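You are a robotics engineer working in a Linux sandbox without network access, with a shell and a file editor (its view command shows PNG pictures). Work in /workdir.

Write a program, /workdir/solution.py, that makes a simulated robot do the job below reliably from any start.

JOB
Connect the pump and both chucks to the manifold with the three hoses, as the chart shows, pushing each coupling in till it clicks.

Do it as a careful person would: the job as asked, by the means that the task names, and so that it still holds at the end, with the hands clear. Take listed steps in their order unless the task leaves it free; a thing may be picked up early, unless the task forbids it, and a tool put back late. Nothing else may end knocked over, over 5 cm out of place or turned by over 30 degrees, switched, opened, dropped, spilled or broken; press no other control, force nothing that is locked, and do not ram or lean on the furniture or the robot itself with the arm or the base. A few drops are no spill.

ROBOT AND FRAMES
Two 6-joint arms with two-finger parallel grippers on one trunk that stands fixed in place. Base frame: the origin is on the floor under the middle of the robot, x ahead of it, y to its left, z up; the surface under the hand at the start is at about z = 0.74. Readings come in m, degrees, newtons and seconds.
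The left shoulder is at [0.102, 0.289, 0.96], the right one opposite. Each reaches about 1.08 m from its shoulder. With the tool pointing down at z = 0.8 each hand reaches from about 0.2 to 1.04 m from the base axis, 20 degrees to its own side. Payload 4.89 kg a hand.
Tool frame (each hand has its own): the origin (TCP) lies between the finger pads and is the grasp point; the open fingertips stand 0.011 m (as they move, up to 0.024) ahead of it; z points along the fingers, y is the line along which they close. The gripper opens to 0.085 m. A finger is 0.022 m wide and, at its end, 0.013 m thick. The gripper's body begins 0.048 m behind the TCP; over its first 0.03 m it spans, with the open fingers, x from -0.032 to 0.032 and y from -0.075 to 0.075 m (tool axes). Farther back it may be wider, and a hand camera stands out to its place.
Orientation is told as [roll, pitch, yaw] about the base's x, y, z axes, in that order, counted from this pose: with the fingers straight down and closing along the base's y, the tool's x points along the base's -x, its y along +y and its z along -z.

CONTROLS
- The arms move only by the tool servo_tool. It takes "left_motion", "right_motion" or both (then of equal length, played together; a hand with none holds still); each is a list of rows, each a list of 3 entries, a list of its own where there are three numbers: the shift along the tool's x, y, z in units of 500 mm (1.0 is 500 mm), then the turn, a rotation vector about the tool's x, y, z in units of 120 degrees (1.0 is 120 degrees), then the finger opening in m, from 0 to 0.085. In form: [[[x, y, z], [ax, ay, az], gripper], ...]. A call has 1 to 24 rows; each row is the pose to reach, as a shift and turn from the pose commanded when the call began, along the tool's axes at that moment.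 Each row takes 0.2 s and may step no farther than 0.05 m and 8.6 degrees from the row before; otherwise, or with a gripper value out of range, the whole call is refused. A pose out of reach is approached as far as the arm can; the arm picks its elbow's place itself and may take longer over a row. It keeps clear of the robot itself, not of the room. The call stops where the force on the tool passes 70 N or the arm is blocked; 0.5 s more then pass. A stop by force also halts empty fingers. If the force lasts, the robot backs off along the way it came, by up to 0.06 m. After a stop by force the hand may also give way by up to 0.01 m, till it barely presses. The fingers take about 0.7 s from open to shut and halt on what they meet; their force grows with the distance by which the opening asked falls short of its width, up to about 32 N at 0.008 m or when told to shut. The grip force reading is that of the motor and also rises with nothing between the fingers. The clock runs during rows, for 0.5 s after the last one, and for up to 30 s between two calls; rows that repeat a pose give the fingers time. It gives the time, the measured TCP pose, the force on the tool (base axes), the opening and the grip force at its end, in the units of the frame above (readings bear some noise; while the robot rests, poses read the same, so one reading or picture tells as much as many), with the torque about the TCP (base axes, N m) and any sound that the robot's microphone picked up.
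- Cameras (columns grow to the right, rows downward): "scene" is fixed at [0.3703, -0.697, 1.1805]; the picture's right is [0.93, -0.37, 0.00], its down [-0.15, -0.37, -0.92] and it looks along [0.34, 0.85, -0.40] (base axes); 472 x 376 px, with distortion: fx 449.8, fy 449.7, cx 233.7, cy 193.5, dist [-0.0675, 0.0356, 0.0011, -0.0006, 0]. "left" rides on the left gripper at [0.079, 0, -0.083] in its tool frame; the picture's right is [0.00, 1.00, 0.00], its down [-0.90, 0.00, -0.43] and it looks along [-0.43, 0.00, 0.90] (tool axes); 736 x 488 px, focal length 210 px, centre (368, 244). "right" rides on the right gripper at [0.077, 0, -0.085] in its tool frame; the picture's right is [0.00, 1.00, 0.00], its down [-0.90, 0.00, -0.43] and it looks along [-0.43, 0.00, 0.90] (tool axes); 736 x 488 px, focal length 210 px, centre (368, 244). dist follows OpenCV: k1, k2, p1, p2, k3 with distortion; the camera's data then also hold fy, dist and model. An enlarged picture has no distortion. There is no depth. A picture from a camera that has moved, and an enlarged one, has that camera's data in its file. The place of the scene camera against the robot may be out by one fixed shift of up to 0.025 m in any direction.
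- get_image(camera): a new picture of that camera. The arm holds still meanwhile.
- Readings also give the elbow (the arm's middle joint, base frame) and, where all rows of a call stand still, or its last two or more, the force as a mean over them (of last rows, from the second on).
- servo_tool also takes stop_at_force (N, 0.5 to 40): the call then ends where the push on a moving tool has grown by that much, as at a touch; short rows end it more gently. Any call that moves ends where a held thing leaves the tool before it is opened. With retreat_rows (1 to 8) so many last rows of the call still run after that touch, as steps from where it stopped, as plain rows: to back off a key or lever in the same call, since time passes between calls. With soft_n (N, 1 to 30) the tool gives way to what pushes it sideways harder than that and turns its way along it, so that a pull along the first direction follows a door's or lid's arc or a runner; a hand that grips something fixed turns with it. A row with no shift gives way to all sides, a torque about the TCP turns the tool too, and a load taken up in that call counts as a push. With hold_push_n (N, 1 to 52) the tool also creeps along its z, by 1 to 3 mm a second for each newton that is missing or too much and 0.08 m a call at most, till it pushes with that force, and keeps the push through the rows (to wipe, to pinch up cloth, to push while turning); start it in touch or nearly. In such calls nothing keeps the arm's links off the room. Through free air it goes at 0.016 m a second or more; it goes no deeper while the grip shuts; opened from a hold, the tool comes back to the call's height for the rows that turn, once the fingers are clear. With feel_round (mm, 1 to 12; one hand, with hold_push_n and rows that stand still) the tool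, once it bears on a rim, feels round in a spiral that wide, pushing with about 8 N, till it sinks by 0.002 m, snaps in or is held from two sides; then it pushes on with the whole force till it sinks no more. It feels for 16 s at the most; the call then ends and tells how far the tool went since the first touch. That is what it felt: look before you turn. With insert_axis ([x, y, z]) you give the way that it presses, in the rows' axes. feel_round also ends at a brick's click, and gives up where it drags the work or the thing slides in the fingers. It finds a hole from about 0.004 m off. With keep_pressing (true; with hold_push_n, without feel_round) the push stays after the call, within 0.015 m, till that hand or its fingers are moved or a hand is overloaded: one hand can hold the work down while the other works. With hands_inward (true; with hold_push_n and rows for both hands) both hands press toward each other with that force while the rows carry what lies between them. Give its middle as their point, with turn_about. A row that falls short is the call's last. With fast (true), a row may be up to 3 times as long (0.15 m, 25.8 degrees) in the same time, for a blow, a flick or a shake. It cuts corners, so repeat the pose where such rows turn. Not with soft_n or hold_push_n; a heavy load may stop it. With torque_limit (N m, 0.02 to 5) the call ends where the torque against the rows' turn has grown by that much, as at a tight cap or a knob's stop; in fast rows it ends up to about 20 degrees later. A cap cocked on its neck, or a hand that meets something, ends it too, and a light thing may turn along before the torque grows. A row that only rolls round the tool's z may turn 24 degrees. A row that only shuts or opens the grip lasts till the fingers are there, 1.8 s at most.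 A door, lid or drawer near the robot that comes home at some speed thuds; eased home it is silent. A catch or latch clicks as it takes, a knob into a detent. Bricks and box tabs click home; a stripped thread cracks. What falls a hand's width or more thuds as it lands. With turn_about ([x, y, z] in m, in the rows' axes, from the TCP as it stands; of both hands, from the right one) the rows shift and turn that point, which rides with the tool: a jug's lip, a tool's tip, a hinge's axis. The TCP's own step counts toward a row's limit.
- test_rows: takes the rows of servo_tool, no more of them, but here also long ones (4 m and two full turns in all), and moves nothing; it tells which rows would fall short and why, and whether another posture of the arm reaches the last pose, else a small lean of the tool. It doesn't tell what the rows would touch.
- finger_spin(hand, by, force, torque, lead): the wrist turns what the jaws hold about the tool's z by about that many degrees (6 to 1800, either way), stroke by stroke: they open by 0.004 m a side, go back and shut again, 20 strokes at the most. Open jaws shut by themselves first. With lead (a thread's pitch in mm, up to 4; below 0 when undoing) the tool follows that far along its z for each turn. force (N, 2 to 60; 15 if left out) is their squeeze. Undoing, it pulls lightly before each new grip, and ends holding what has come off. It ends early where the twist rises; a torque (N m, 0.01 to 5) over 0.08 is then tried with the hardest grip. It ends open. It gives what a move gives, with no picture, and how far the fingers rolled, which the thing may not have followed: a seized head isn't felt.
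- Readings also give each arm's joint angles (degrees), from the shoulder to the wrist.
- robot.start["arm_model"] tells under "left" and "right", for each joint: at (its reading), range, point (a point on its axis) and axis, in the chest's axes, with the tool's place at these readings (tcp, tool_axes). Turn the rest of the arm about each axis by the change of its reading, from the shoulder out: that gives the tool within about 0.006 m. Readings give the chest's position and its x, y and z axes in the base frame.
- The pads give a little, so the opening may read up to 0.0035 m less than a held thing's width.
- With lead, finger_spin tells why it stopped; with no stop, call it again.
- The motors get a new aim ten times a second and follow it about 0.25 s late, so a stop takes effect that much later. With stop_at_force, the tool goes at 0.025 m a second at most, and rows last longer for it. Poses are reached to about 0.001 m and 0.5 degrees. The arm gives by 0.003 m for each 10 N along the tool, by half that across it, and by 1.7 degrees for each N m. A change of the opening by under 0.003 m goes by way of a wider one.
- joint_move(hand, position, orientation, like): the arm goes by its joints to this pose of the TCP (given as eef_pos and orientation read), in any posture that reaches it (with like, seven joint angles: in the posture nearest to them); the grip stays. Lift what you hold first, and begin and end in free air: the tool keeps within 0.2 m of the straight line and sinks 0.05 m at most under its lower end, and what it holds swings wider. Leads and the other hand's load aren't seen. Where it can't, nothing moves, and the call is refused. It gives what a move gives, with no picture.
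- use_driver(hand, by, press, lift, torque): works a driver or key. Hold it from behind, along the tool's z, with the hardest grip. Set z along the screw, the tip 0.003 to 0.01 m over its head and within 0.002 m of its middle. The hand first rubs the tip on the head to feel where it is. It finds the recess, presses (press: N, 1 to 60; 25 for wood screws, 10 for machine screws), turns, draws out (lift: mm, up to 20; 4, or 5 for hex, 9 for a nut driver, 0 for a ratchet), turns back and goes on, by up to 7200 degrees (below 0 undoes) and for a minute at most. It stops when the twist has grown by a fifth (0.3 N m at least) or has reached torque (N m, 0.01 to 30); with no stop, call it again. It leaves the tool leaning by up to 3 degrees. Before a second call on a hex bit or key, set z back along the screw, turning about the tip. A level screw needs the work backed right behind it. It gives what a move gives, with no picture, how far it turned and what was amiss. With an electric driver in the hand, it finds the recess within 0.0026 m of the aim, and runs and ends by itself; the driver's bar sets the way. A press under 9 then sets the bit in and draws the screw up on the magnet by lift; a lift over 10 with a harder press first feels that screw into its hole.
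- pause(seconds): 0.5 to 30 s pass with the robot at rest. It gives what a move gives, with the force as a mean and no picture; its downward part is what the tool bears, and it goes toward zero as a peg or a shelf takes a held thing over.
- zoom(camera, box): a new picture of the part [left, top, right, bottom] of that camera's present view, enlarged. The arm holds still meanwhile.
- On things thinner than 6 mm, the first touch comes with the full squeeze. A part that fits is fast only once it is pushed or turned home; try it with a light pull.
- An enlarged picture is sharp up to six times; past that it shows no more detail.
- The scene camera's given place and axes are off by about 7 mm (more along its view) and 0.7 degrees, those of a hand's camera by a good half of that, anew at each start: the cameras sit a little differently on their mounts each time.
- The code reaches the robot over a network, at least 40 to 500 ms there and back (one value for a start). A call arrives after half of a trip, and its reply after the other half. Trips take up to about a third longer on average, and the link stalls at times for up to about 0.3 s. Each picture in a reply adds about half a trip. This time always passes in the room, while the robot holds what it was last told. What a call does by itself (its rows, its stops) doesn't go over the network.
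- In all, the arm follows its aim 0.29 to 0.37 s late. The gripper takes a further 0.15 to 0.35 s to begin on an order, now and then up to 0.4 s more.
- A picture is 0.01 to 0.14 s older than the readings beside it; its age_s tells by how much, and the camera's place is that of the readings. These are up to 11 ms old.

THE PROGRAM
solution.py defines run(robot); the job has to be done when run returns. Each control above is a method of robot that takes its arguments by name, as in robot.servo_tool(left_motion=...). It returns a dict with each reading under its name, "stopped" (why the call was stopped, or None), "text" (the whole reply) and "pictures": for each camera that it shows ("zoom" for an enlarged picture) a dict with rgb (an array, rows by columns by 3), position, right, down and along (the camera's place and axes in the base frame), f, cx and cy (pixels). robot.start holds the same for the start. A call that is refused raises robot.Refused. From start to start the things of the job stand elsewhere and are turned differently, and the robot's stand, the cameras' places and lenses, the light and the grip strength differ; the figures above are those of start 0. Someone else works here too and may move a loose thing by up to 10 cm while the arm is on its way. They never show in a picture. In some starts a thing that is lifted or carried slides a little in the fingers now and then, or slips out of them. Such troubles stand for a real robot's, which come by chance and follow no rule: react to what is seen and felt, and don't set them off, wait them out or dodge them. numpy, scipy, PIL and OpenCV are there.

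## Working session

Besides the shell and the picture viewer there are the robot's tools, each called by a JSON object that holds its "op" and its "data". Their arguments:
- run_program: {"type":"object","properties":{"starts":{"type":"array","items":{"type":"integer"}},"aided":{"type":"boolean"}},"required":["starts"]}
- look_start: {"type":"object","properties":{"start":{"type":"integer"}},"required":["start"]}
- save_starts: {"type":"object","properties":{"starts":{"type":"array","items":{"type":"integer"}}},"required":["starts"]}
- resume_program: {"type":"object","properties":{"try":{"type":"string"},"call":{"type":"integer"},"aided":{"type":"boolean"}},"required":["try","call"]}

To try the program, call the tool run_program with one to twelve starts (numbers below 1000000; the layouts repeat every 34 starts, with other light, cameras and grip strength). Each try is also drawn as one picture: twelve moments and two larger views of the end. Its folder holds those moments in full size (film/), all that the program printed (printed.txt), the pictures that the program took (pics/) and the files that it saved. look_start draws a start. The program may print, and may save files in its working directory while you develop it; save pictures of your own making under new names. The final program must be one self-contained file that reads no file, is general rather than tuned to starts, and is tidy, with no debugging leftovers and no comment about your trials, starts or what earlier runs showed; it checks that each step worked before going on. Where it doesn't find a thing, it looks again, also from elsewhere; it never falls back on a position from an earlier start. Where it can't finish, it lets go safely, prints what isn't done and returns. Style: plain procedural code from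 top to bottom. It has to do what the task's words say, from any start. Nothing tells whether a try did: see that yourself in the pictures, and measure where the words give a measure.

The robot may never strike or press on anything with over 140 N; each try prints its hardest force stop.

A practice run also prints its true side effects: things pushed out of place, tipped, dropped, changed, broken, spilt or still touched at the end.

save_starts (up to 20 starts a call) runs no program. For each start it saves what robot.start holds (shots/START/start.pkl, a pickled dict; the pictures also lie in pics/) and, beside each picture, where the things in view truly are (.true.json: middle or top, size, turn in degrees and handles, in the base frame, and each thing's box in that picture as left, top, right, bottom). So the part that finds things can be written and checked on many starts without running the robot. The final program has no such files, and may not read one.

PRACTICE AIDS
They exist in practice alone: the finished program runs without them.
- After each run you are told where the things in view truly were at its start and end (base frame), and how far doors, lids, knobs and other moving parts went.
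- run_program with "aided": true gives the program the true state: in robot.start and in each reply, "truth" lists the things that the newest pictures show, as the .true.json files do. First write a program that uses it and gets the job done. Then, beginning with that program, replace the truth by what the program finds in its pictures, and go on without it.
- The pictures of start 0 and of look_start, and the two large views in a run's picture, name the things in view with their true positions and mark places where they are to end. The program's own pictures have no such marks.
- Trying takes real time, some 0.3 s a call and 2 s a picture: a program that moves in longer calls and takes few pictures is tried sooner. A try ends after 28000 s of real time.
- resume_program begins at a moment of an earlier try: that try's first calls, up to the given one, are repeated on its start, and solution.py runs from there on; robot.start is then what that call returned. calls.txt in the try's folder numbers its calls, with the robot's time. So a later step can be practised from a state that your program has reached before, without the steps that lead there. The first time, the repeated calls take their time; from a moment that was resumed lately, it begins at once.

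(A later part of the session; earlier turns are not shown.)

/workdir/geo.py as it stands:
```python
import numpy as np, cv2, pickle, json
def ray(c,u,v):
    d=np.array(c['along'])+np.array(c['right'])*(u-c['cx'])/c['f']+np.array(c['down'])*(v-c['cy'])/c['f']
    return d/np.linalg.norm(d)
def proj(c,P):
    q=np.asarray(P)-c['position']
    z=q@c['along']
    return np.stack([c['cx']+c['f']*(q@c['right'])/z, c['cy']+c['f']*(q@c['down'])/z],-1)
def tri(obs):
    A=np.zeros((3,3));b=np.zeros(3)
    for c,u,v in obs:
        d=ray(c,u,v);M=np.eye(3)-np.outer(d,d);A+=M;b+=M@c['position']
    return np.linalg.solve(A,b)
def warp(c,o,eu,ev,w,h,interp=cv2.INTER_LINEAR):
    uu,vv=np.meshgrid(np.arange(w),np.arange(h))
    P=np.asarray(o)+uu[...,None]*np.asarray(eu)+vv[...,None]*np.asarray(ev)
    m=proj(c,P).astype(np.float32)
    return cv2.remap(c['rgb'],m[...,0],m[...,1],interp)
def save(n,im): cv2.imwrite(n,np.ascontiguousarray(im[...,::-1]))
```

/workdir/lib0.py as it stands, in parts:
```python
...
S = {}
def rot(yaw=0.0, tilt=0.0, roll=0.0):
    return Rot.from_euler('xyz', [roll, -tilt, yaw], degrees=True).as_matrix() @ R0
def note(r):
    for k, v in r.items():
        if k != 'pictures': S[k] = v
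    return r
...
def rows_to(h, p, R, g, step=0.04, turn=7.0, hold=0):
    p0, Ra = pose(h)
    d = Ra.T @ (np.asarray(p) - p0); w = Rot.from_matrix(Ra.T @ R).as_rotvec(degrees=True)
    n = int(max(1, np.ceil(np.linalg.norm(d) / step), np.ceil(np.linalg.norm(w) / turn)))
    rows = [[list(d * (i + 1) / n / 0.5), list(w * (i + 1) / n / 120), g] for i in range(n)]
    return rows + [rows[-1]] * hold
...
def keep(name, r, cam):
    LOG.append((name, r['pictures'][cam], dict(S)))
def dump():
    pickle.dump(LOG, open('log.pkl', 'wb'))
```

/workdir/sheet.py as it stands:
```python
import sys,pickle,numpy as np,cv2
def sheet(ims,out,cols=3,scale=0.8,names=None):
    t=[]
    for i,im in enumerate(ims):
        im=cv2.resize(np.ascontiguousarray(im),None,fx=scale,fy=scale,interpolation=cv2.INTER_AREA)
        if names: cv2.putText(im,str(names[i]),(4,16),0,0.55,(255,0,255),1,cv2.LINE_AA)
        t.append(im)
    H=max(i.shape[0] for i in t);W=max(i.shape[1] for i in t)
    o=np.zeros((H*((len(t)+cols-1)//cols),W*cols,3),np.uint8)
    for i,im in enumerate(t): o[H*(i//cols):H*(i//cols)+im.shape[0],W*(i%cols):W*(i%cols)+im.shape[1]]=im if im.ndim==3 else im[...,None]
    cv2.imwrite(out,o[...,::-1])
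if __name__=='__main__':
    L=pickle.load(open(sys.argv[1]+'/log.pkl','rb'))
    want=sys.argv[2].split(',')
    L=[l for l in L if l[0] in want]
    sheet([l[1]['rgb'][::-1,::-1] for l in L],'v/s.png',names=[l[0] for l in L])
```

View /workdir/v/s.png

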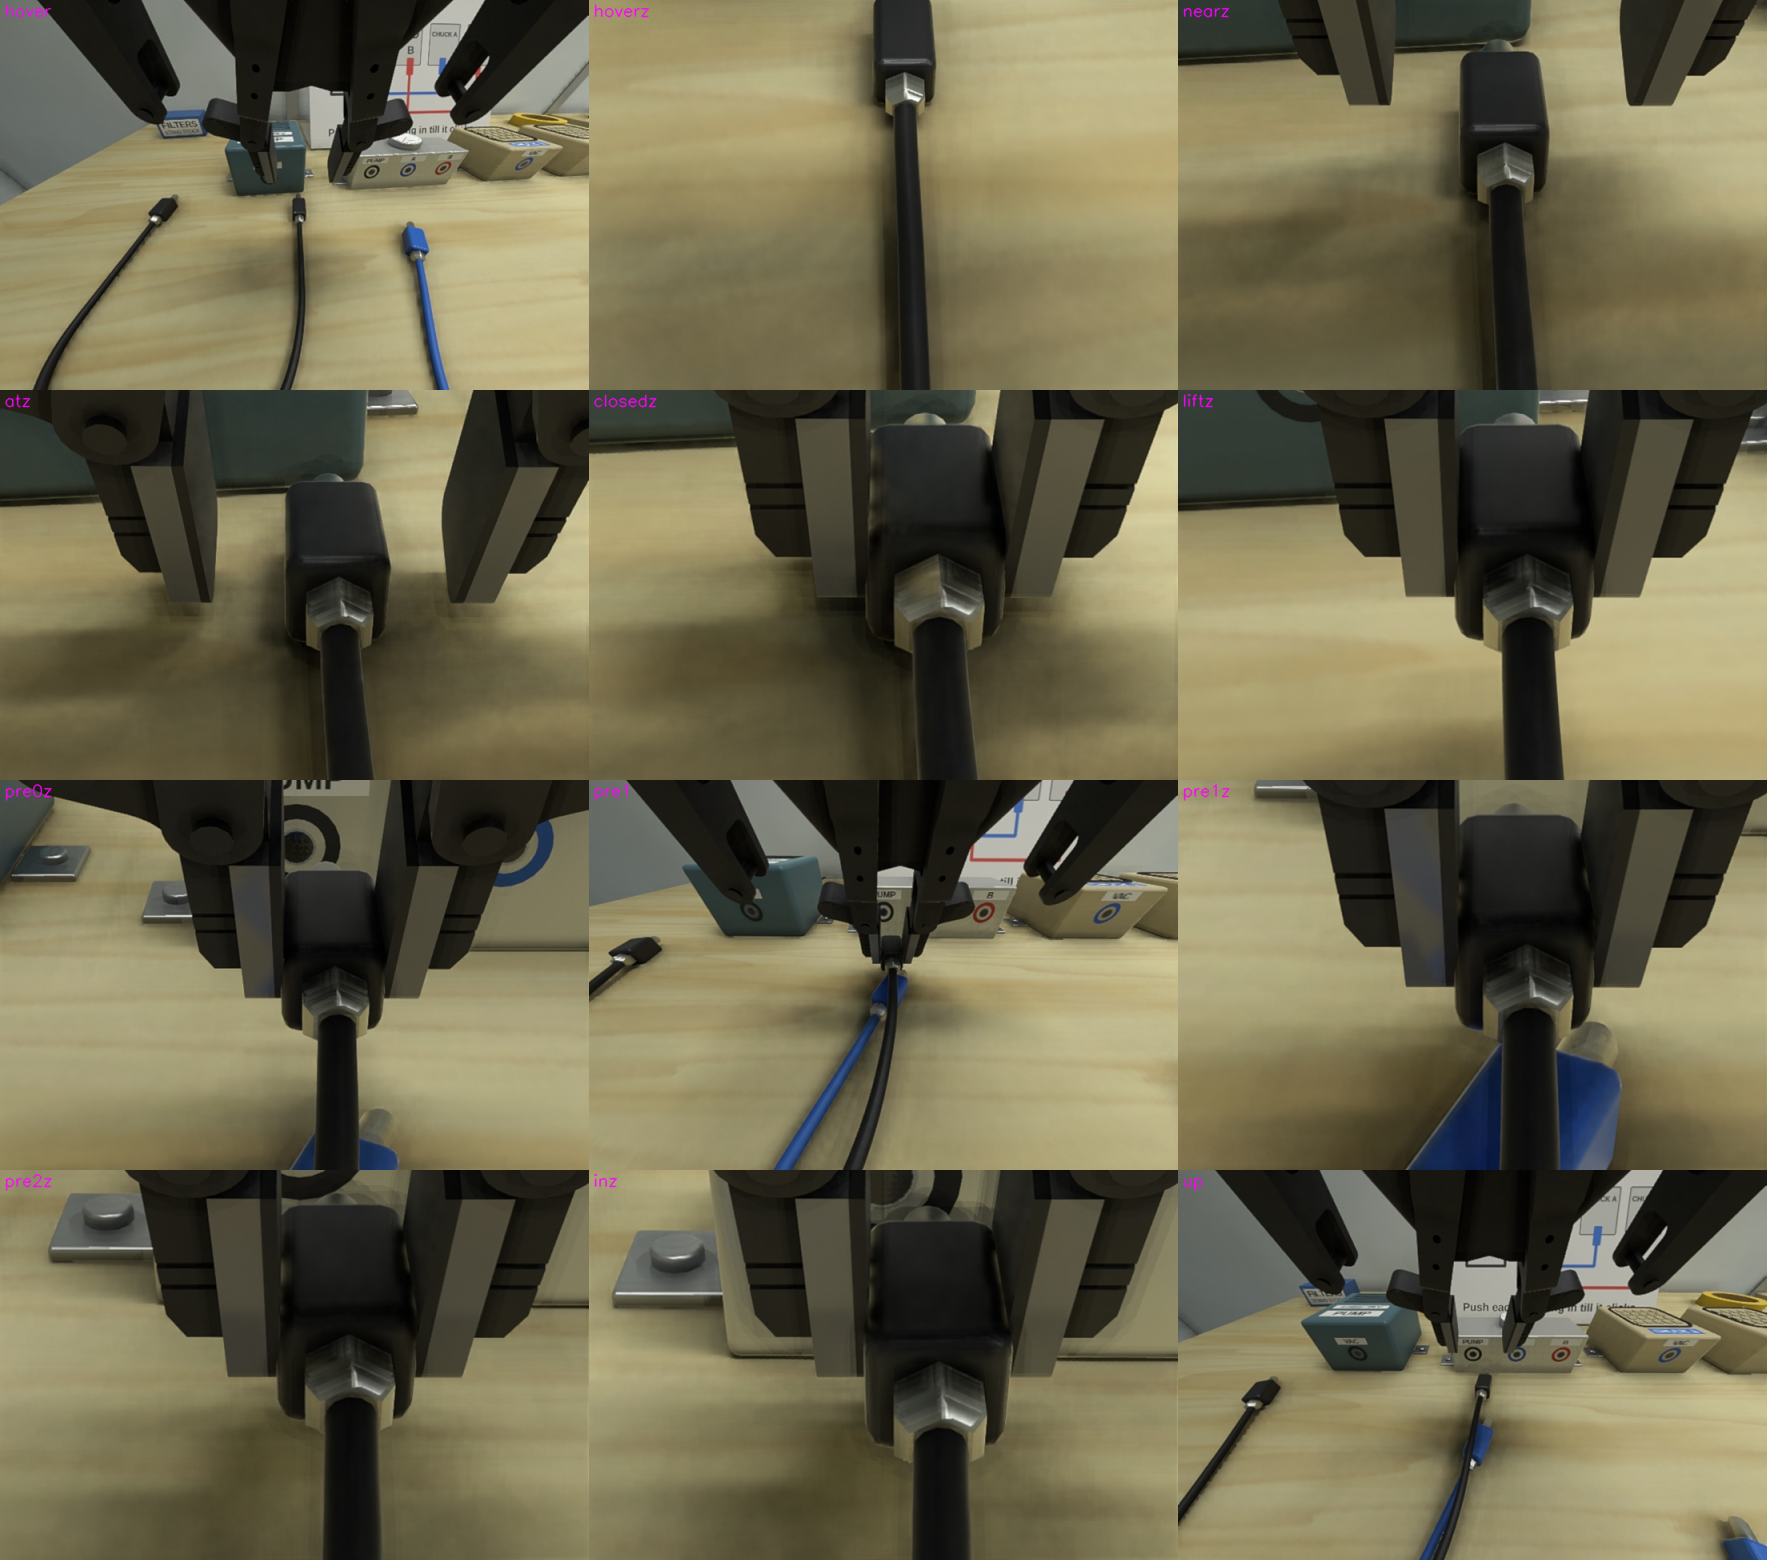

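```bash
cd /workdir; python3 -c "
from geo import *
from sheet import sheet
from scipy.spatial.transform import Rotation as Rot
for n in range(20):
    s=pickle.load(open(f'shots/{n}/start.pkl','rb'))
    R0=np.diag([-1.,1,-1])
    print(n,[ (np.round(R0.T@(s['pictures'][h]['position']-np.array(s[h+'_eef_pos'])),4),np.round(R0.T@s['pictures'][h]['along'],4),'dist' in s['pictures'][h]) for h in ('left','right')]) if n<5 else None
L={n:c for n,c,s in pickle.load(open('runs/003_start0/log.pkl','rb'))}
a=warp(L['bz'],[0.8168,0.198+0.02,0.765+0.02],[0,-0.0001,0],[0,0,-0.0001],400,400)
print(a[200,60:340:4,1]); print(a[60:340:4,200,1])
"; cat lib0.py > solution.py; cat >> solution.py <<'EOF'
def both(robot,tl,tr,g):
    a=rows_to('left',*tl,g); b=rows_to('right',*tr,g)
    n=max(len(a),len(b)); a+= [a[-1]]*(n-len(a)); b+=[b[-1]]*(n-len(b))
    r=note(robot.servo_tool(left_motion=a,right_motion=b))
    print(r['stopped'],S['left_eef_pos'],S['right_eef_pos'])
def run(robot):
    note(robot.start)
    both(robot,([0.78,0.25,1.04],rot(0,0)),([0.78,-0.22,1.04],rot(0,0)),0.085)
    for h in ('left','right'):
        keep('top_'+h,robot.zoom(camera=h,box=[168,5,568,270]),'zoom')
    both(robot,([0.68,0.25,0.95],rot(0,35)),([0.68,-0.22,0.95],rot(0,35)),0.085)
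    for h in ('left','right'):
        keep('front_'+h,robot.zoom(camera=h,box=[168,5,568,270]),'zoom')
    dump()
EOF
```

```text
0 [(array([ 0.0797, -0.0002, -0.0837]), array([-0.4304,  0.001 ,  0.9026]), False), (array([ 0.0766,  0.    , -0.0847]), array([-0.4303,  0.0011,  0.9027]), False)]
1 [(array([ 0.0773,  0.0004, -0.0848]), array([-0.4299,  0.0016,  0.9029]), False), (array([ 0.0767, -0.0003, -0.0847]), array([-0.4297,  0.0016,  0.903 ]), False)]
2 [(array([ 0.0767, -0.0003, -0.0847]), array([-0.4304,  0.0012,  0.9026]), False), (array([ 0.0771,  0.0004, -0.0845]), array([-4.305e-01,  9.000e-04,  9.026e-01]), False)]
3 [(array([ 0.078 , -0.0003, -0.0841]), array([-0.4301, -0.0012,  0.9028]), False), (array([ 0.0767,  0.0002, -0.0849]), array([-4.301e-01, -9.000e-04,  9.028e-01]), False)]
4 [(array([ 0.0765, -0.0001, -0.0847]), array([-0.4294, -0.0016,  0.9031]), False), (array([ 0.0773,  0.0003, -0.085 ]), array([-0.4297, -0.0018,  0.9029]), False)]
[115 115 113 114 114 114 112 110  31  21  21  21  21  21  20  21  21  49
 112 108 110 116 113 106  90  71  41  43  43  43  42  42  42  43  43  43
  42  42  42  42  42  43  43  42  42  43  44  81  89 111 114 116 112 110
 110  35  21  22  21  21  21  21  21  21  41 117 116 118 118 118]
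[122 124 122 114 112 108 105 102  33  22  23  21  21  21  20  21  21  63
 106 104 109 113 114 113  99  90  53  41  43  42  42  42  42  43  43  43
  42  43  42  43  43  43  43  44  44  43  41  58  93  99 109 109 107 108
 108  67  26  21  22  22  21  21  20  19  31  86 114 112 111 113]
```

{"op": "run_program", "data": {"starts": [0,1,3,4,6,7,8,9,10,12,14,17]}}

```text
start 0: the program ran to its end; ended at 8 s after 6 calls; force stops 0; side effects: none; picture: runs/005_start0/film.png
truly, at the start (base frame, m): black hose middle [0.668, 0.409, 0.744]; black coupling middle [0.803, 0.481, 0.748], turned -96.0 degrees; black coupling middle [0.786, 0.312, 0.748], turned -96.0 degrees; blue hose middle [0.574, 0.173, 0.744]; blue coupling middle [0.725, 0.196, 0.748], turned -115.0 degrees; blue coupling middle [0.652, 0.042, 0.748], turned -115.0 degrees; red hose middle [0.544, -0.21, 0.744]; red coupling middle [0.615, -0.075, 0.748], turned -62.0 degrees; red coupling middle [0.696, -0.225, 0.748], turned -62.0 degrees
truly, at the end (base frame, m): black hose middle [0.668, 0.409, 0.744]; black coupling middle [0.803, 0.481, 0.748], turned -96.0 degrees; black coupling middle [0.786, 0.312, 0.748], turned -96.0 degrees; blue hose middle [0.574, 0.173, 0.744]; blue coupling middle [0.725, 0.196, 0.748], turned -115.0 degrees; blue coupling middle [0.652, 0.042, 0.748], turned -115.0 degrees; red hose middle [0.544, -0.21, 0.744]; red coupling middle [0.615, -0.075, 0.748], turned -62.0 degrees; red coupling middle [0.696, -0.225, 0.748], turned -62.0 degrees; hose chart middle [1.062, 0.053, 0.873], turned -90.0 degrees
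None [0.7806, 0.25, 1.0403] [0.7801, -0.2188, 1.0409]
None [0.6796, 0.2508, 0.9495] [0.6795, -0.221, 0.9501]

start 1: the program ran to its end; ended at 5 s after 6 calls; force stops 0; side effects: none; picture: runs/005_start1/film.png
truly, at the start (base frame, m): black hose middle [0.581, 0.23, 0.744]; black coupling middle [0.652, 0.364, 0.748], turned -63.0 degrees; black coupling middle [0.734, 0.215, 0.748], turned -61.0 degrees; blue hose middle [0.565, 0.083, 0.746]; blue coupling middle [0.697, 0.162, 0.749], turned -92.0 degrees; blue coupling middle [0.686, -0.01, 0.748], turned -94.0 degrees; red hose middle [0.616, -0.183, 0.744]; red coupling middle [0.768, -0.169, 0.748], turned -119.0 degrees; red coupling middle [0.687, -0.318, 0.748], turned -119.0 degrees
truly, at the end (base frame, m): black hose middle [0.581, 0.23, 0.744]; black coupling middle [0.652, 0.364, 0.748], turned -63.0 degrees; black coupling middle [0.734, 0.215, 0.748], turned -61.0 degrees; blue hose middle [0.565, 0.083, 0.746]; blue coupling middle [0.697, 0.162, 0.749], turned -92.0 degrees; blue coupling middle [0.686, -0.01, 0.748], turned -94.0 degrees; red hose middle [0.616, -0.183, 0.744]; red coupling middle [0.768, -0.169, 0.748], turned -119.0 degrees; red coupling middle [0.687, -0.318, 0.748], turned -119.0 degrees; hose chart middle [1.065, 0.069, 0.873], turned -90.0 degrees
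None [0.7787, 0.25, 1.0395] [0.7793, -0.2213, 1.0393]
None [0.6811, 0.2506, 0.9505] [0.6817, -0.2192, 0.9506]

start 3: the program ran to its end; ended at 6 s after 6 calls; force stops 0; side effects: none; picture: runs/005_start3/film.png
truly, at the start (base frame, m): black hose middle [0.696, 0.451, 0.744]; black coupling middle [0.847, 0.471, 0.748], turned -117.0 degrees; black coupling middle [0.771, 0.318, 0.748], turned -116.0 degrees; blue hose middle [0.603, 0.278, 0.744]; blue coupling middle [0.756, 0.272, 0.748], turned -126.0 degrees; blue coupling middle [0.655, 0.135, 0.748], turned -126.0 degrees; red hose middle [0.61, -0.038, 0.744]; red coupling middle [0.757, 0.004, 0.748], turned -108.0 degrees; red coupling middle [0.705, -0.157, 0.748], turned -108.0 degrees
truly, at the end (base frame, m): black hose middle [0.696, 0.451, 0.744]; black coupling middle [0.847, 0.471, 0.748], turned -117.0 degrees; black coupling middle [0.771, 0.318, 0.748], turned -116.0 degrees; blue hose middle [0.603, 0.278, 0.744]; blue coupling middle [0.756, 0.272, 0.748], turned -126.0 degrees; blue coupling middle [0.655, 0.135, 0.748], turned -126.0 degrees; red hose middle [0.61, -0.038, 0.744]; red coupling middle [0.757, 0.004, 0.748], turned -108.0 degrees; red coupling middle [0.705, -0.157, 0.748], turned -108.0 degrees; hose chart middle [1.064, 0.068, 0.873], turned -90.0 degrees
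None [0.7821, 0.2471, 1.0386] [0.7797, -0.2194, 1.0376]
None [0.6778, 0.252, 0.9516] [0.6776, -0.2195, 0.9529]

start 4: the program ran to its end; ended at 4 s after 6 calls; force stops 0; side effects: none; picture: runs/005_start4/film.png
truly, at the start (base frame, m): black hose middle [0.713, 0.359, 0.744]; black coupling middle [0.84, 0.445, 0.748], turned -90.0 degrees; black coupling middle [0.84, 0.275, 0.748], turned -90.0 degrees; blue hose middle [0.646, 0.059, 0.744]; blue coupling middle [0.736, 0.182, 0.748], turned -70.0 degrees; blue coupling middle [0.795, 0.022, 0.748], turned -70.0 degrees; red hose middle [0.607, -0.112, 0.744]; red coupling middle [0.753, -0.068, 0.748], turned -107.0 degrees; red coupling middle [0.703, -0.231, 0.748], turned -107.0 degrees
truly, at the end (base frame, m): black hose middle [0.713, 0.359, 0.744]; black coupling middle [0.84, 0.445, 0.748], turned -90.0 degrees; black coupling middle [0.84, 0.275, 0.748], turned -90.0 degrees; blue hose middle [0.646, 0.059, 0.744]; blue coupling middle [0.736, 0.182, 0.748], turned -70.0 degrees; blue coupling middle [0.795, 0.022, 0.748], turned -70.0 degrees; red hose middle [0.607, -0.112, 0.744]; red coupling middle [0.753, -0.068, 0.748], turned -107.0 degrees; red coupling middle [0.703, -0.231, 0.748], turned -107.0 degrees
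None [0.7795, 0.251, 1.0432] [0.7805, -0.2188, 1.0425]
None [0.6805, 0.248, 0.9467] [0.6788, -0.2219, 0.9466]

start 6: the program ran to its end; ended at 5 s after 6 calls; force stops 0; side effects: none; picture: runs/005_start6/film.png
truly, at the start (base frame, m): black hose middle [0.652, 0.508, 0.744]; black coupling middle [0.798, 0.554, 0.748], turned -106.0 degrees; black coupling middle [0.749, 0.391, 0.748], turned -106.0 degrees; blue hose middle [0.633, 0.178, 0.744]; blue coupling middle [0.753, 0.272, 0.748], turned -86.0 degrees; blue coupling middle [0.766, 0.102, 0.748], turned -86.0 degrees; red hose middle [0.727, -0.18, 0.744]; red coupling middle [0.798, -0.045, 0.748], turned -62.0 degrees; red coupling middle [0.879, -0.195, 0.748], turned -61.0 degrees
truly, at the end (base frame, m): black hose middle [0.652, 0.508, 0.744]; black coupling middle [0.798, 0.554, 0.748], turned -106.0 degrees; black coupling middle [0.749, 0.391, 0.748], turned -106.0 degrees; blue hose middle [0.633, 0.178, 0.744]; blue coupling middle [0.753, 0.272, 0.748], turned -86.0 degrees; blue coupling middle [0.766, 0.102, 0.748], turned -86.0 degrees; red hose middle [0.727, -0.18, 0.744]; red coupling middle [0.798, -0.045, 0.748], turned -62.0 degrees; red coupling middle [0.879, -0.195, 0.748], turned -61.0 degrees; hose chart middle [1.1, 0.175, 0.873], turned -90.0 degrees
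None [0.7802, 0.2509, 1.04] [0.7803, -0.2181, 1.04]
None [0.6792, 0.2492, 0.9476] [0.6795, -0.2208, 0.9499]

start 7: the program ran to its end; ended at 4 s after 6 calls; force stops 0; side effects: none; picture: runs/005_start7/film.png
truly, at the start (base frame, m): black hose middle [0.708, 0.38, 0.744]; black coupling middle [0.826, 0.477, 0.748], turned -84.0 degrees; black coupling middle [0.842, 0.307, 0.748], turned -84.0 degrees; blue hose middle [0.694, 0.074, 0.744]; blue coupling middle [0.813, 0.169, 0.748], turned -85.0 degrees; blue coupling middle [0.827, 0.0, 0.748], turned -85.0 degrees; red hose middle [0.618, -0.113, 0.744]; red coupling middle [0.77, -0.129, 0.748], turned -130.0 degrees; red coupling middle [0.661, -0.259, 0.748], turned -130.0 degrees
truly, at the end (base frame, m): black hose middle [0.708, 0.38, 0.744]; black coupling middle [0.826, 0.477, 0.748], turned -84.0 degrees; black coupling middle [0.842, 0.307, 0.748], turned -84.0 degrees; blue hose middle [0.694, 0.074, 0.744]; blue coupling middle [0.813, 0.169, 0.748], turned -85.0 degrees; blue coupling middle [0.827, 0.0, 0.748], turned -85.0 degrees; red hose middle [0.618, -0.113, 0.744]; red coupling middle [0.77, -0.129, 0.748], turned -130.0 degrees; red coupling middle [0.661, -0.259, 0.748], turned -130.0 degrees
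None [0.7779, 0.2517, 1.0423] [0.7803, -0.2211, 1.0412]
None [0.6831, 0.2502, 0.949] [0.6796, -0.2201, 0.9474]

start 8: the program ran to its end; ended at 4 s after 6 calls; force stops 0; side effects: none; picture: runs/005_start8/film.png
truly, at the start (base frame, m): black hose middle [0.574, 0.293, 0.745]; black coupling middle [0.718, 0.344, 0.748], turned -104.0 degrees; black coupling middle [0.675, 0.178, 0.749], turned -105.0 degrees; blue hose middle [0.665, 0.18, 0.744]; blue coupling middle [0.793, 0.263, 0.748], turned -91.0 degrees; blue coupling middle [0.791, 0.093, 0.748], turned -91.0 degrees; red hose middle [0.638, -0.179, 0.744]; red coupling middle [0.789, -0.16, 0.748], turned -117.0 degrees; red coupling middle [0.713, -0.312, 0.748], turned -117.0 degrees
truly, at the end (base frame, m): black hose middle [0.574, 0.293, 0.745]; black coupling middle [0.718, 0.344, 0.748], turned -104.0 degrees; black coupling middle [0.675, 0.178, 0.749], turned -105.0 degrees; blue hose middle [0.665, 0.18, 0.744]; blue coupling middle [0.793, 0.263, 0.748], turned -91.0 degrees; blue coupling middle [0.791, 0.093, 0.748], turned -91.0 degrees; red hose middle [0.638, -0.179, 0.744]; red coupling middle [0.789, -0.16, 0.748], turned -117.0 degrees; red coupling middle [0.713, -0.312, 0.748], turned -117.0 degrees
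None [0.7799, 0.2503, 1.0404] [0.7804, -0.2205, 1.0398]
None [0.6795, 0.2502, 0.9501] [0.6794, -0.2192, 0.9495]

start 9: the program ran to its end; ended at 5 s after 6 calls; force stops 0; side effects: none; picture: runs/005_start9/film.png
truly, at the start (base frame, m): black hose middle [0.658, 0.274, 0.745]; black coupling middle [0.81, 0.265, 0.748], turned -127.0 degrees; black coupling middle [0.707, 0.129, 0.749], turned -128.0 degrees; blue hose middle [0.652, 0.102, 0.744]; blue coupling middle [0.804, 0.116, 0.748], turned -118.0 degrees; blue coupling middle [0.724, -0.033, 0.748], turned -118.0 degrees; red hose middle [0.721, -0.35, 0.744]; red coupling middle [0.785, -0.211, 0.748], turned -59.0 degrees; red coupling middle [0.874, -0.356, 0.748], turned -59.0 degrees
truly, at the end (base frame, m): black hose middle [0.658, 0.274, 0.745]; black coupling middle [0.81, 0.265, 0.748], turned -127.0 degrees; black coupling middle [0.707, 0.129, 0.749], turned -128.0 degrees; blue hose middle [0.652, 0.102, 0.744]; blue coupling middle [0.804, 0.116, 0.748], turned -118.0 degrees; blue coupling middle [0.724, -0.033, 0.748], turned -118.0 degrees; red hose middle [0.721, -0.35, 0.744]; red coupling middle [0.785, -0.211, 0.748], turned -59.0 degrees; red coupling middle [0.874, -0.356, 0.748], turned -59.0 degrees
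None [0.7806, 0.2489, 1.0397] [0.7802, -0.22, 1.0404]
None [0.6812, 0.2509, 0.9493] [0.6805, -0.2203, 0.9484]

start 10: the program ran to its end; ended at 5 s after 6 calls; force stops 0; side effects: none; picture: runs/005_start10/film.png
truly, at the start (base frame, m): black hose middle [0.584, 0.151, 0.746]; black coupling middle [0.663, 0.289, 0.748], turned -60.0 degrees; black coupling middle [0.728, 0.133, 0.749], turned -60.0 degrees; blue hose middle [0.642, 0.033, 0.744]; blue coupling middle [0.795, 0.027, 0.748], turned -124.0 degrees; blue coupling middle [0.695, -0.11, 0.748], turned -126.0 degrees; red hose middle [0.647, -0.238, 0.744]; red coupling middle [0.789, -0.18, 0.748], turned -102.0 degrees; red coupling middle [0.755, -0.347, 0.748], turned -102.0 degrees
truly, at the end (base frame, m): black hose middle [0.584, 0.151, 0.746]; black coupling middle [0.663, 0.289, 0.748], turned -60.0 degrees; black coupling middle [0.728, 0.133, 0.749], turned -60.0 degrees; blue hose middle [0.642, 0.033, 0.744]; blue coupling middle [0.795, 0.027, 0.748], turned -124.0 degrees; blue coupling middle [0.695, -0.11, 0.748], turned -126.0 degrees; red hose middle [0.647, -0.238, 0.744]; red coupling middle [0.789, -0.18, 0.748], turned -102.0 degrees; red coupling middle [0.755, -0.347, 0.748], turned -102.0 degrees
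None [0.7782, 0.2509, 1.0402] [0.7793, -0.2199, 1.0399]
None [0.6827, 0.2506, 0.9509] [0.6799, -0.2194, 0.9503]

start 12: the program ran to its end; ended at 7 s after 6 calls; force stops 0; side effects: none; picture: runs/005_start12/film.png
truly, at the start (base frame, m): black hose middle [0.617, 0.153, 0.744]; black coupling middle [0.692, 0.286, 0.748], turned -63.0 degrees; black coupling middle [0.768, 0.134, 0.748], turned -63.0 degrees; blue hose middle [0.624, -0.168, 0.744]; blue coupling middle [0.696, -0.034, 0.748], turned -62.0 degrees; blue coupling middle [0.775, -0.184, 0.748], turned -62.0 degrees; red hose middle [0.662, -0.436, 0.744]; red coupling middle [0.758, -0.316, 0.748], turned -72.0 degrees; red coupling middle [0.809, -0.479, 0.748], turned -72.0 degrees
truly, at the end (base frame, m): black hose middle [0.617, 0.153, 0.744]; black coupling middle [0.692, 0.286, 0.748], turned -63.0 degrees; black coupling middle [0.768, 0.134, 0.748], turned -63.0 degrees; blue hose middle [0.624, -0.168, 0.744]; blue coupling middle [0.696, -0.034, 0.748], turned -62.0 degrees; blue coupling middle [0.775, -0.184, 0.748], turned -62.0 degrees; red hose middle [0.662, -0.436, 0.744]; red coupling middle [0.758, -0.316, 0.748], turned -72.0 degrees; red coupling middle [0.809, -0.479, 0.748], turned -72.0 degrees; hose chart middle [1.065, -0.072, 0.873], turned -90.0 degrees
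None [0.7803, 0.2502, 1.04] [0.7798, -0.2205, 1.0408]
None [0.679, 0.2498, 0.9498] [0.6809, -0.2197, 0.9495]

start 14: the program ran to its end; ended at 5 s after 6 calls; force stops 0; side effects: none; picture: runs/005_start14/film.png
truly, at the start (base frame, m): black hose middle [0.587, 0.125, 0.744]; black coupling middle [0.676, 0.249, 0.748], turned -70.0 degrees; black coupling middle [0.736, 0.089, 0.748], turned -70.0 degrees; blue hose middle [0.597, -0.141, 0.744]; blue coupling middle [0.665, -0.028, 0.748], turned -56.0 degrees; blue coupling middle [0.76, -0.169, 0.748], turned -56.0 degrees; red hose middle [0.516, -0.257, 0.742]; red coupling middle [0.667, -0.243, 0.748], turned -119.0 degrees; red coupling middle [0.586, -0.392, 0.748], turned -118.0 degrees
truly, at the end (base frame, m): black hose middle [0.587, 0.125, 0.744]; black coupling middle [0.676, 0.249, 0.748], turned -70.0 degrees; black coupling middle [0.736, 0.089, 0.748], turned -70.0 degrees; blue hose middle [0.597, -0.141, 0.744]; blue coupling middle [0.665, -0.028, 0.748], turned -56.0 degrees; blue coupling middle [0.76, -0.169, 0.748], turned -56.0 degrees; red hose middle [0.516, -0.257, 0.742]; red coupling middle [0.667, -0.243, 0.748], turned -119.0 degrees; red coupling middle [0.586, -0.392, 0.748], turned -118.0 degrees; hose chart middle [1.056, -0.052, 0.873], turned -87.0 degrees
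None [0.7803, 0.2503, 1.0402] [0.7778, -0.2209, 1.0391]
None [0.6805, 0.2496, 0.9486] [0.6831, -0.2197, 0.9514]

start 17: the program ran to its end; ended at 5 s after 6 calls; force stops 0; side effects: none; picture: runs/005_start17/film.png
truly, at the start (base frame, m): black hose middle [0.707, 0.332, 0.744]; black coupling middle [0.859, 0.326, 0.748], turned -126.0 degrees; black coupling middle [0.759, 0.189, 0.748], turned -126.0 degrees; blue hose middle [0.619, -0.046, 0.744]; blue coupling middle [0.762, 0.008, 0.748], turned -103.0 degrees; blue coupling middle [0.723, -0.157, 0.748], turned -103.0 degrees; red hose middle [0.553, -0.371, 0.744]; red coupling middle [0.625, -0.236, 0.748], turned -62.0 degrees; red coupling middle [0.705, -0.385, 0.748], turned -62.0 degrees
truly, at the end (base frame, m): black hose middle [0.707, 0.332, 0.744]; black coupling middle [0.859, 0.326, 0.748], turned -126.0 degrees; black coupling middle [0.759, 0.189, 0.748], turned -126.0 degrees; blue hose middle [0.619, -0.046, 0.744]; blue coupling middle [0.762, 0.008, 0.748], turned -103.0 degrees; blue coupling middle [0.723, -0.157, 0.748], turned -103.0 degrees; red hose middle [0.553, -0.371, 0.744]; red coupling middle [0.625, -0.236, 0.748], turned -62.0 degrees; red coupling middle [0.705, -0.385, 0.748], turned -62.0 degrees; hose chart middle [1.067, -0.073, 0.873], turned -90.0 degrees
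None [0.7799, 0.2509, 1.0384] [0.7791, -0.2179, 1.0349]
None [0.6785, 0.2488, 0.9516] [0.6812, -0.2208, 0.9553]
```

```bash
cd /workdir; python3 -c "
from geo import *
from sheet import sheet
ims=[];names=[]
for n in (4,6,14,17):
    L={k:c for k,c,s in pickle.load(open(f'runs/005_start{n}/log.pkl','rb'))}
    for h in ('left','right'):
        ims.append(L['front_'+h]['rgb'][::-1,::-1][:300]);names.append(f'{n}{h}')
for n in (6,14):
    L={k:c for k,c,s in pickle.load(open(f'runs/005_start{n}/log.pkl','rb'))}
    for h in ('left','right'):
        ims.append(L['top_'+h]['rgb'][::-1,::-1][:300]);names.append(f'{n}{h}')
sheet(ims,'v/s.png',cols=2,scale=1,names=names)
"
```

```text
(no output)
```

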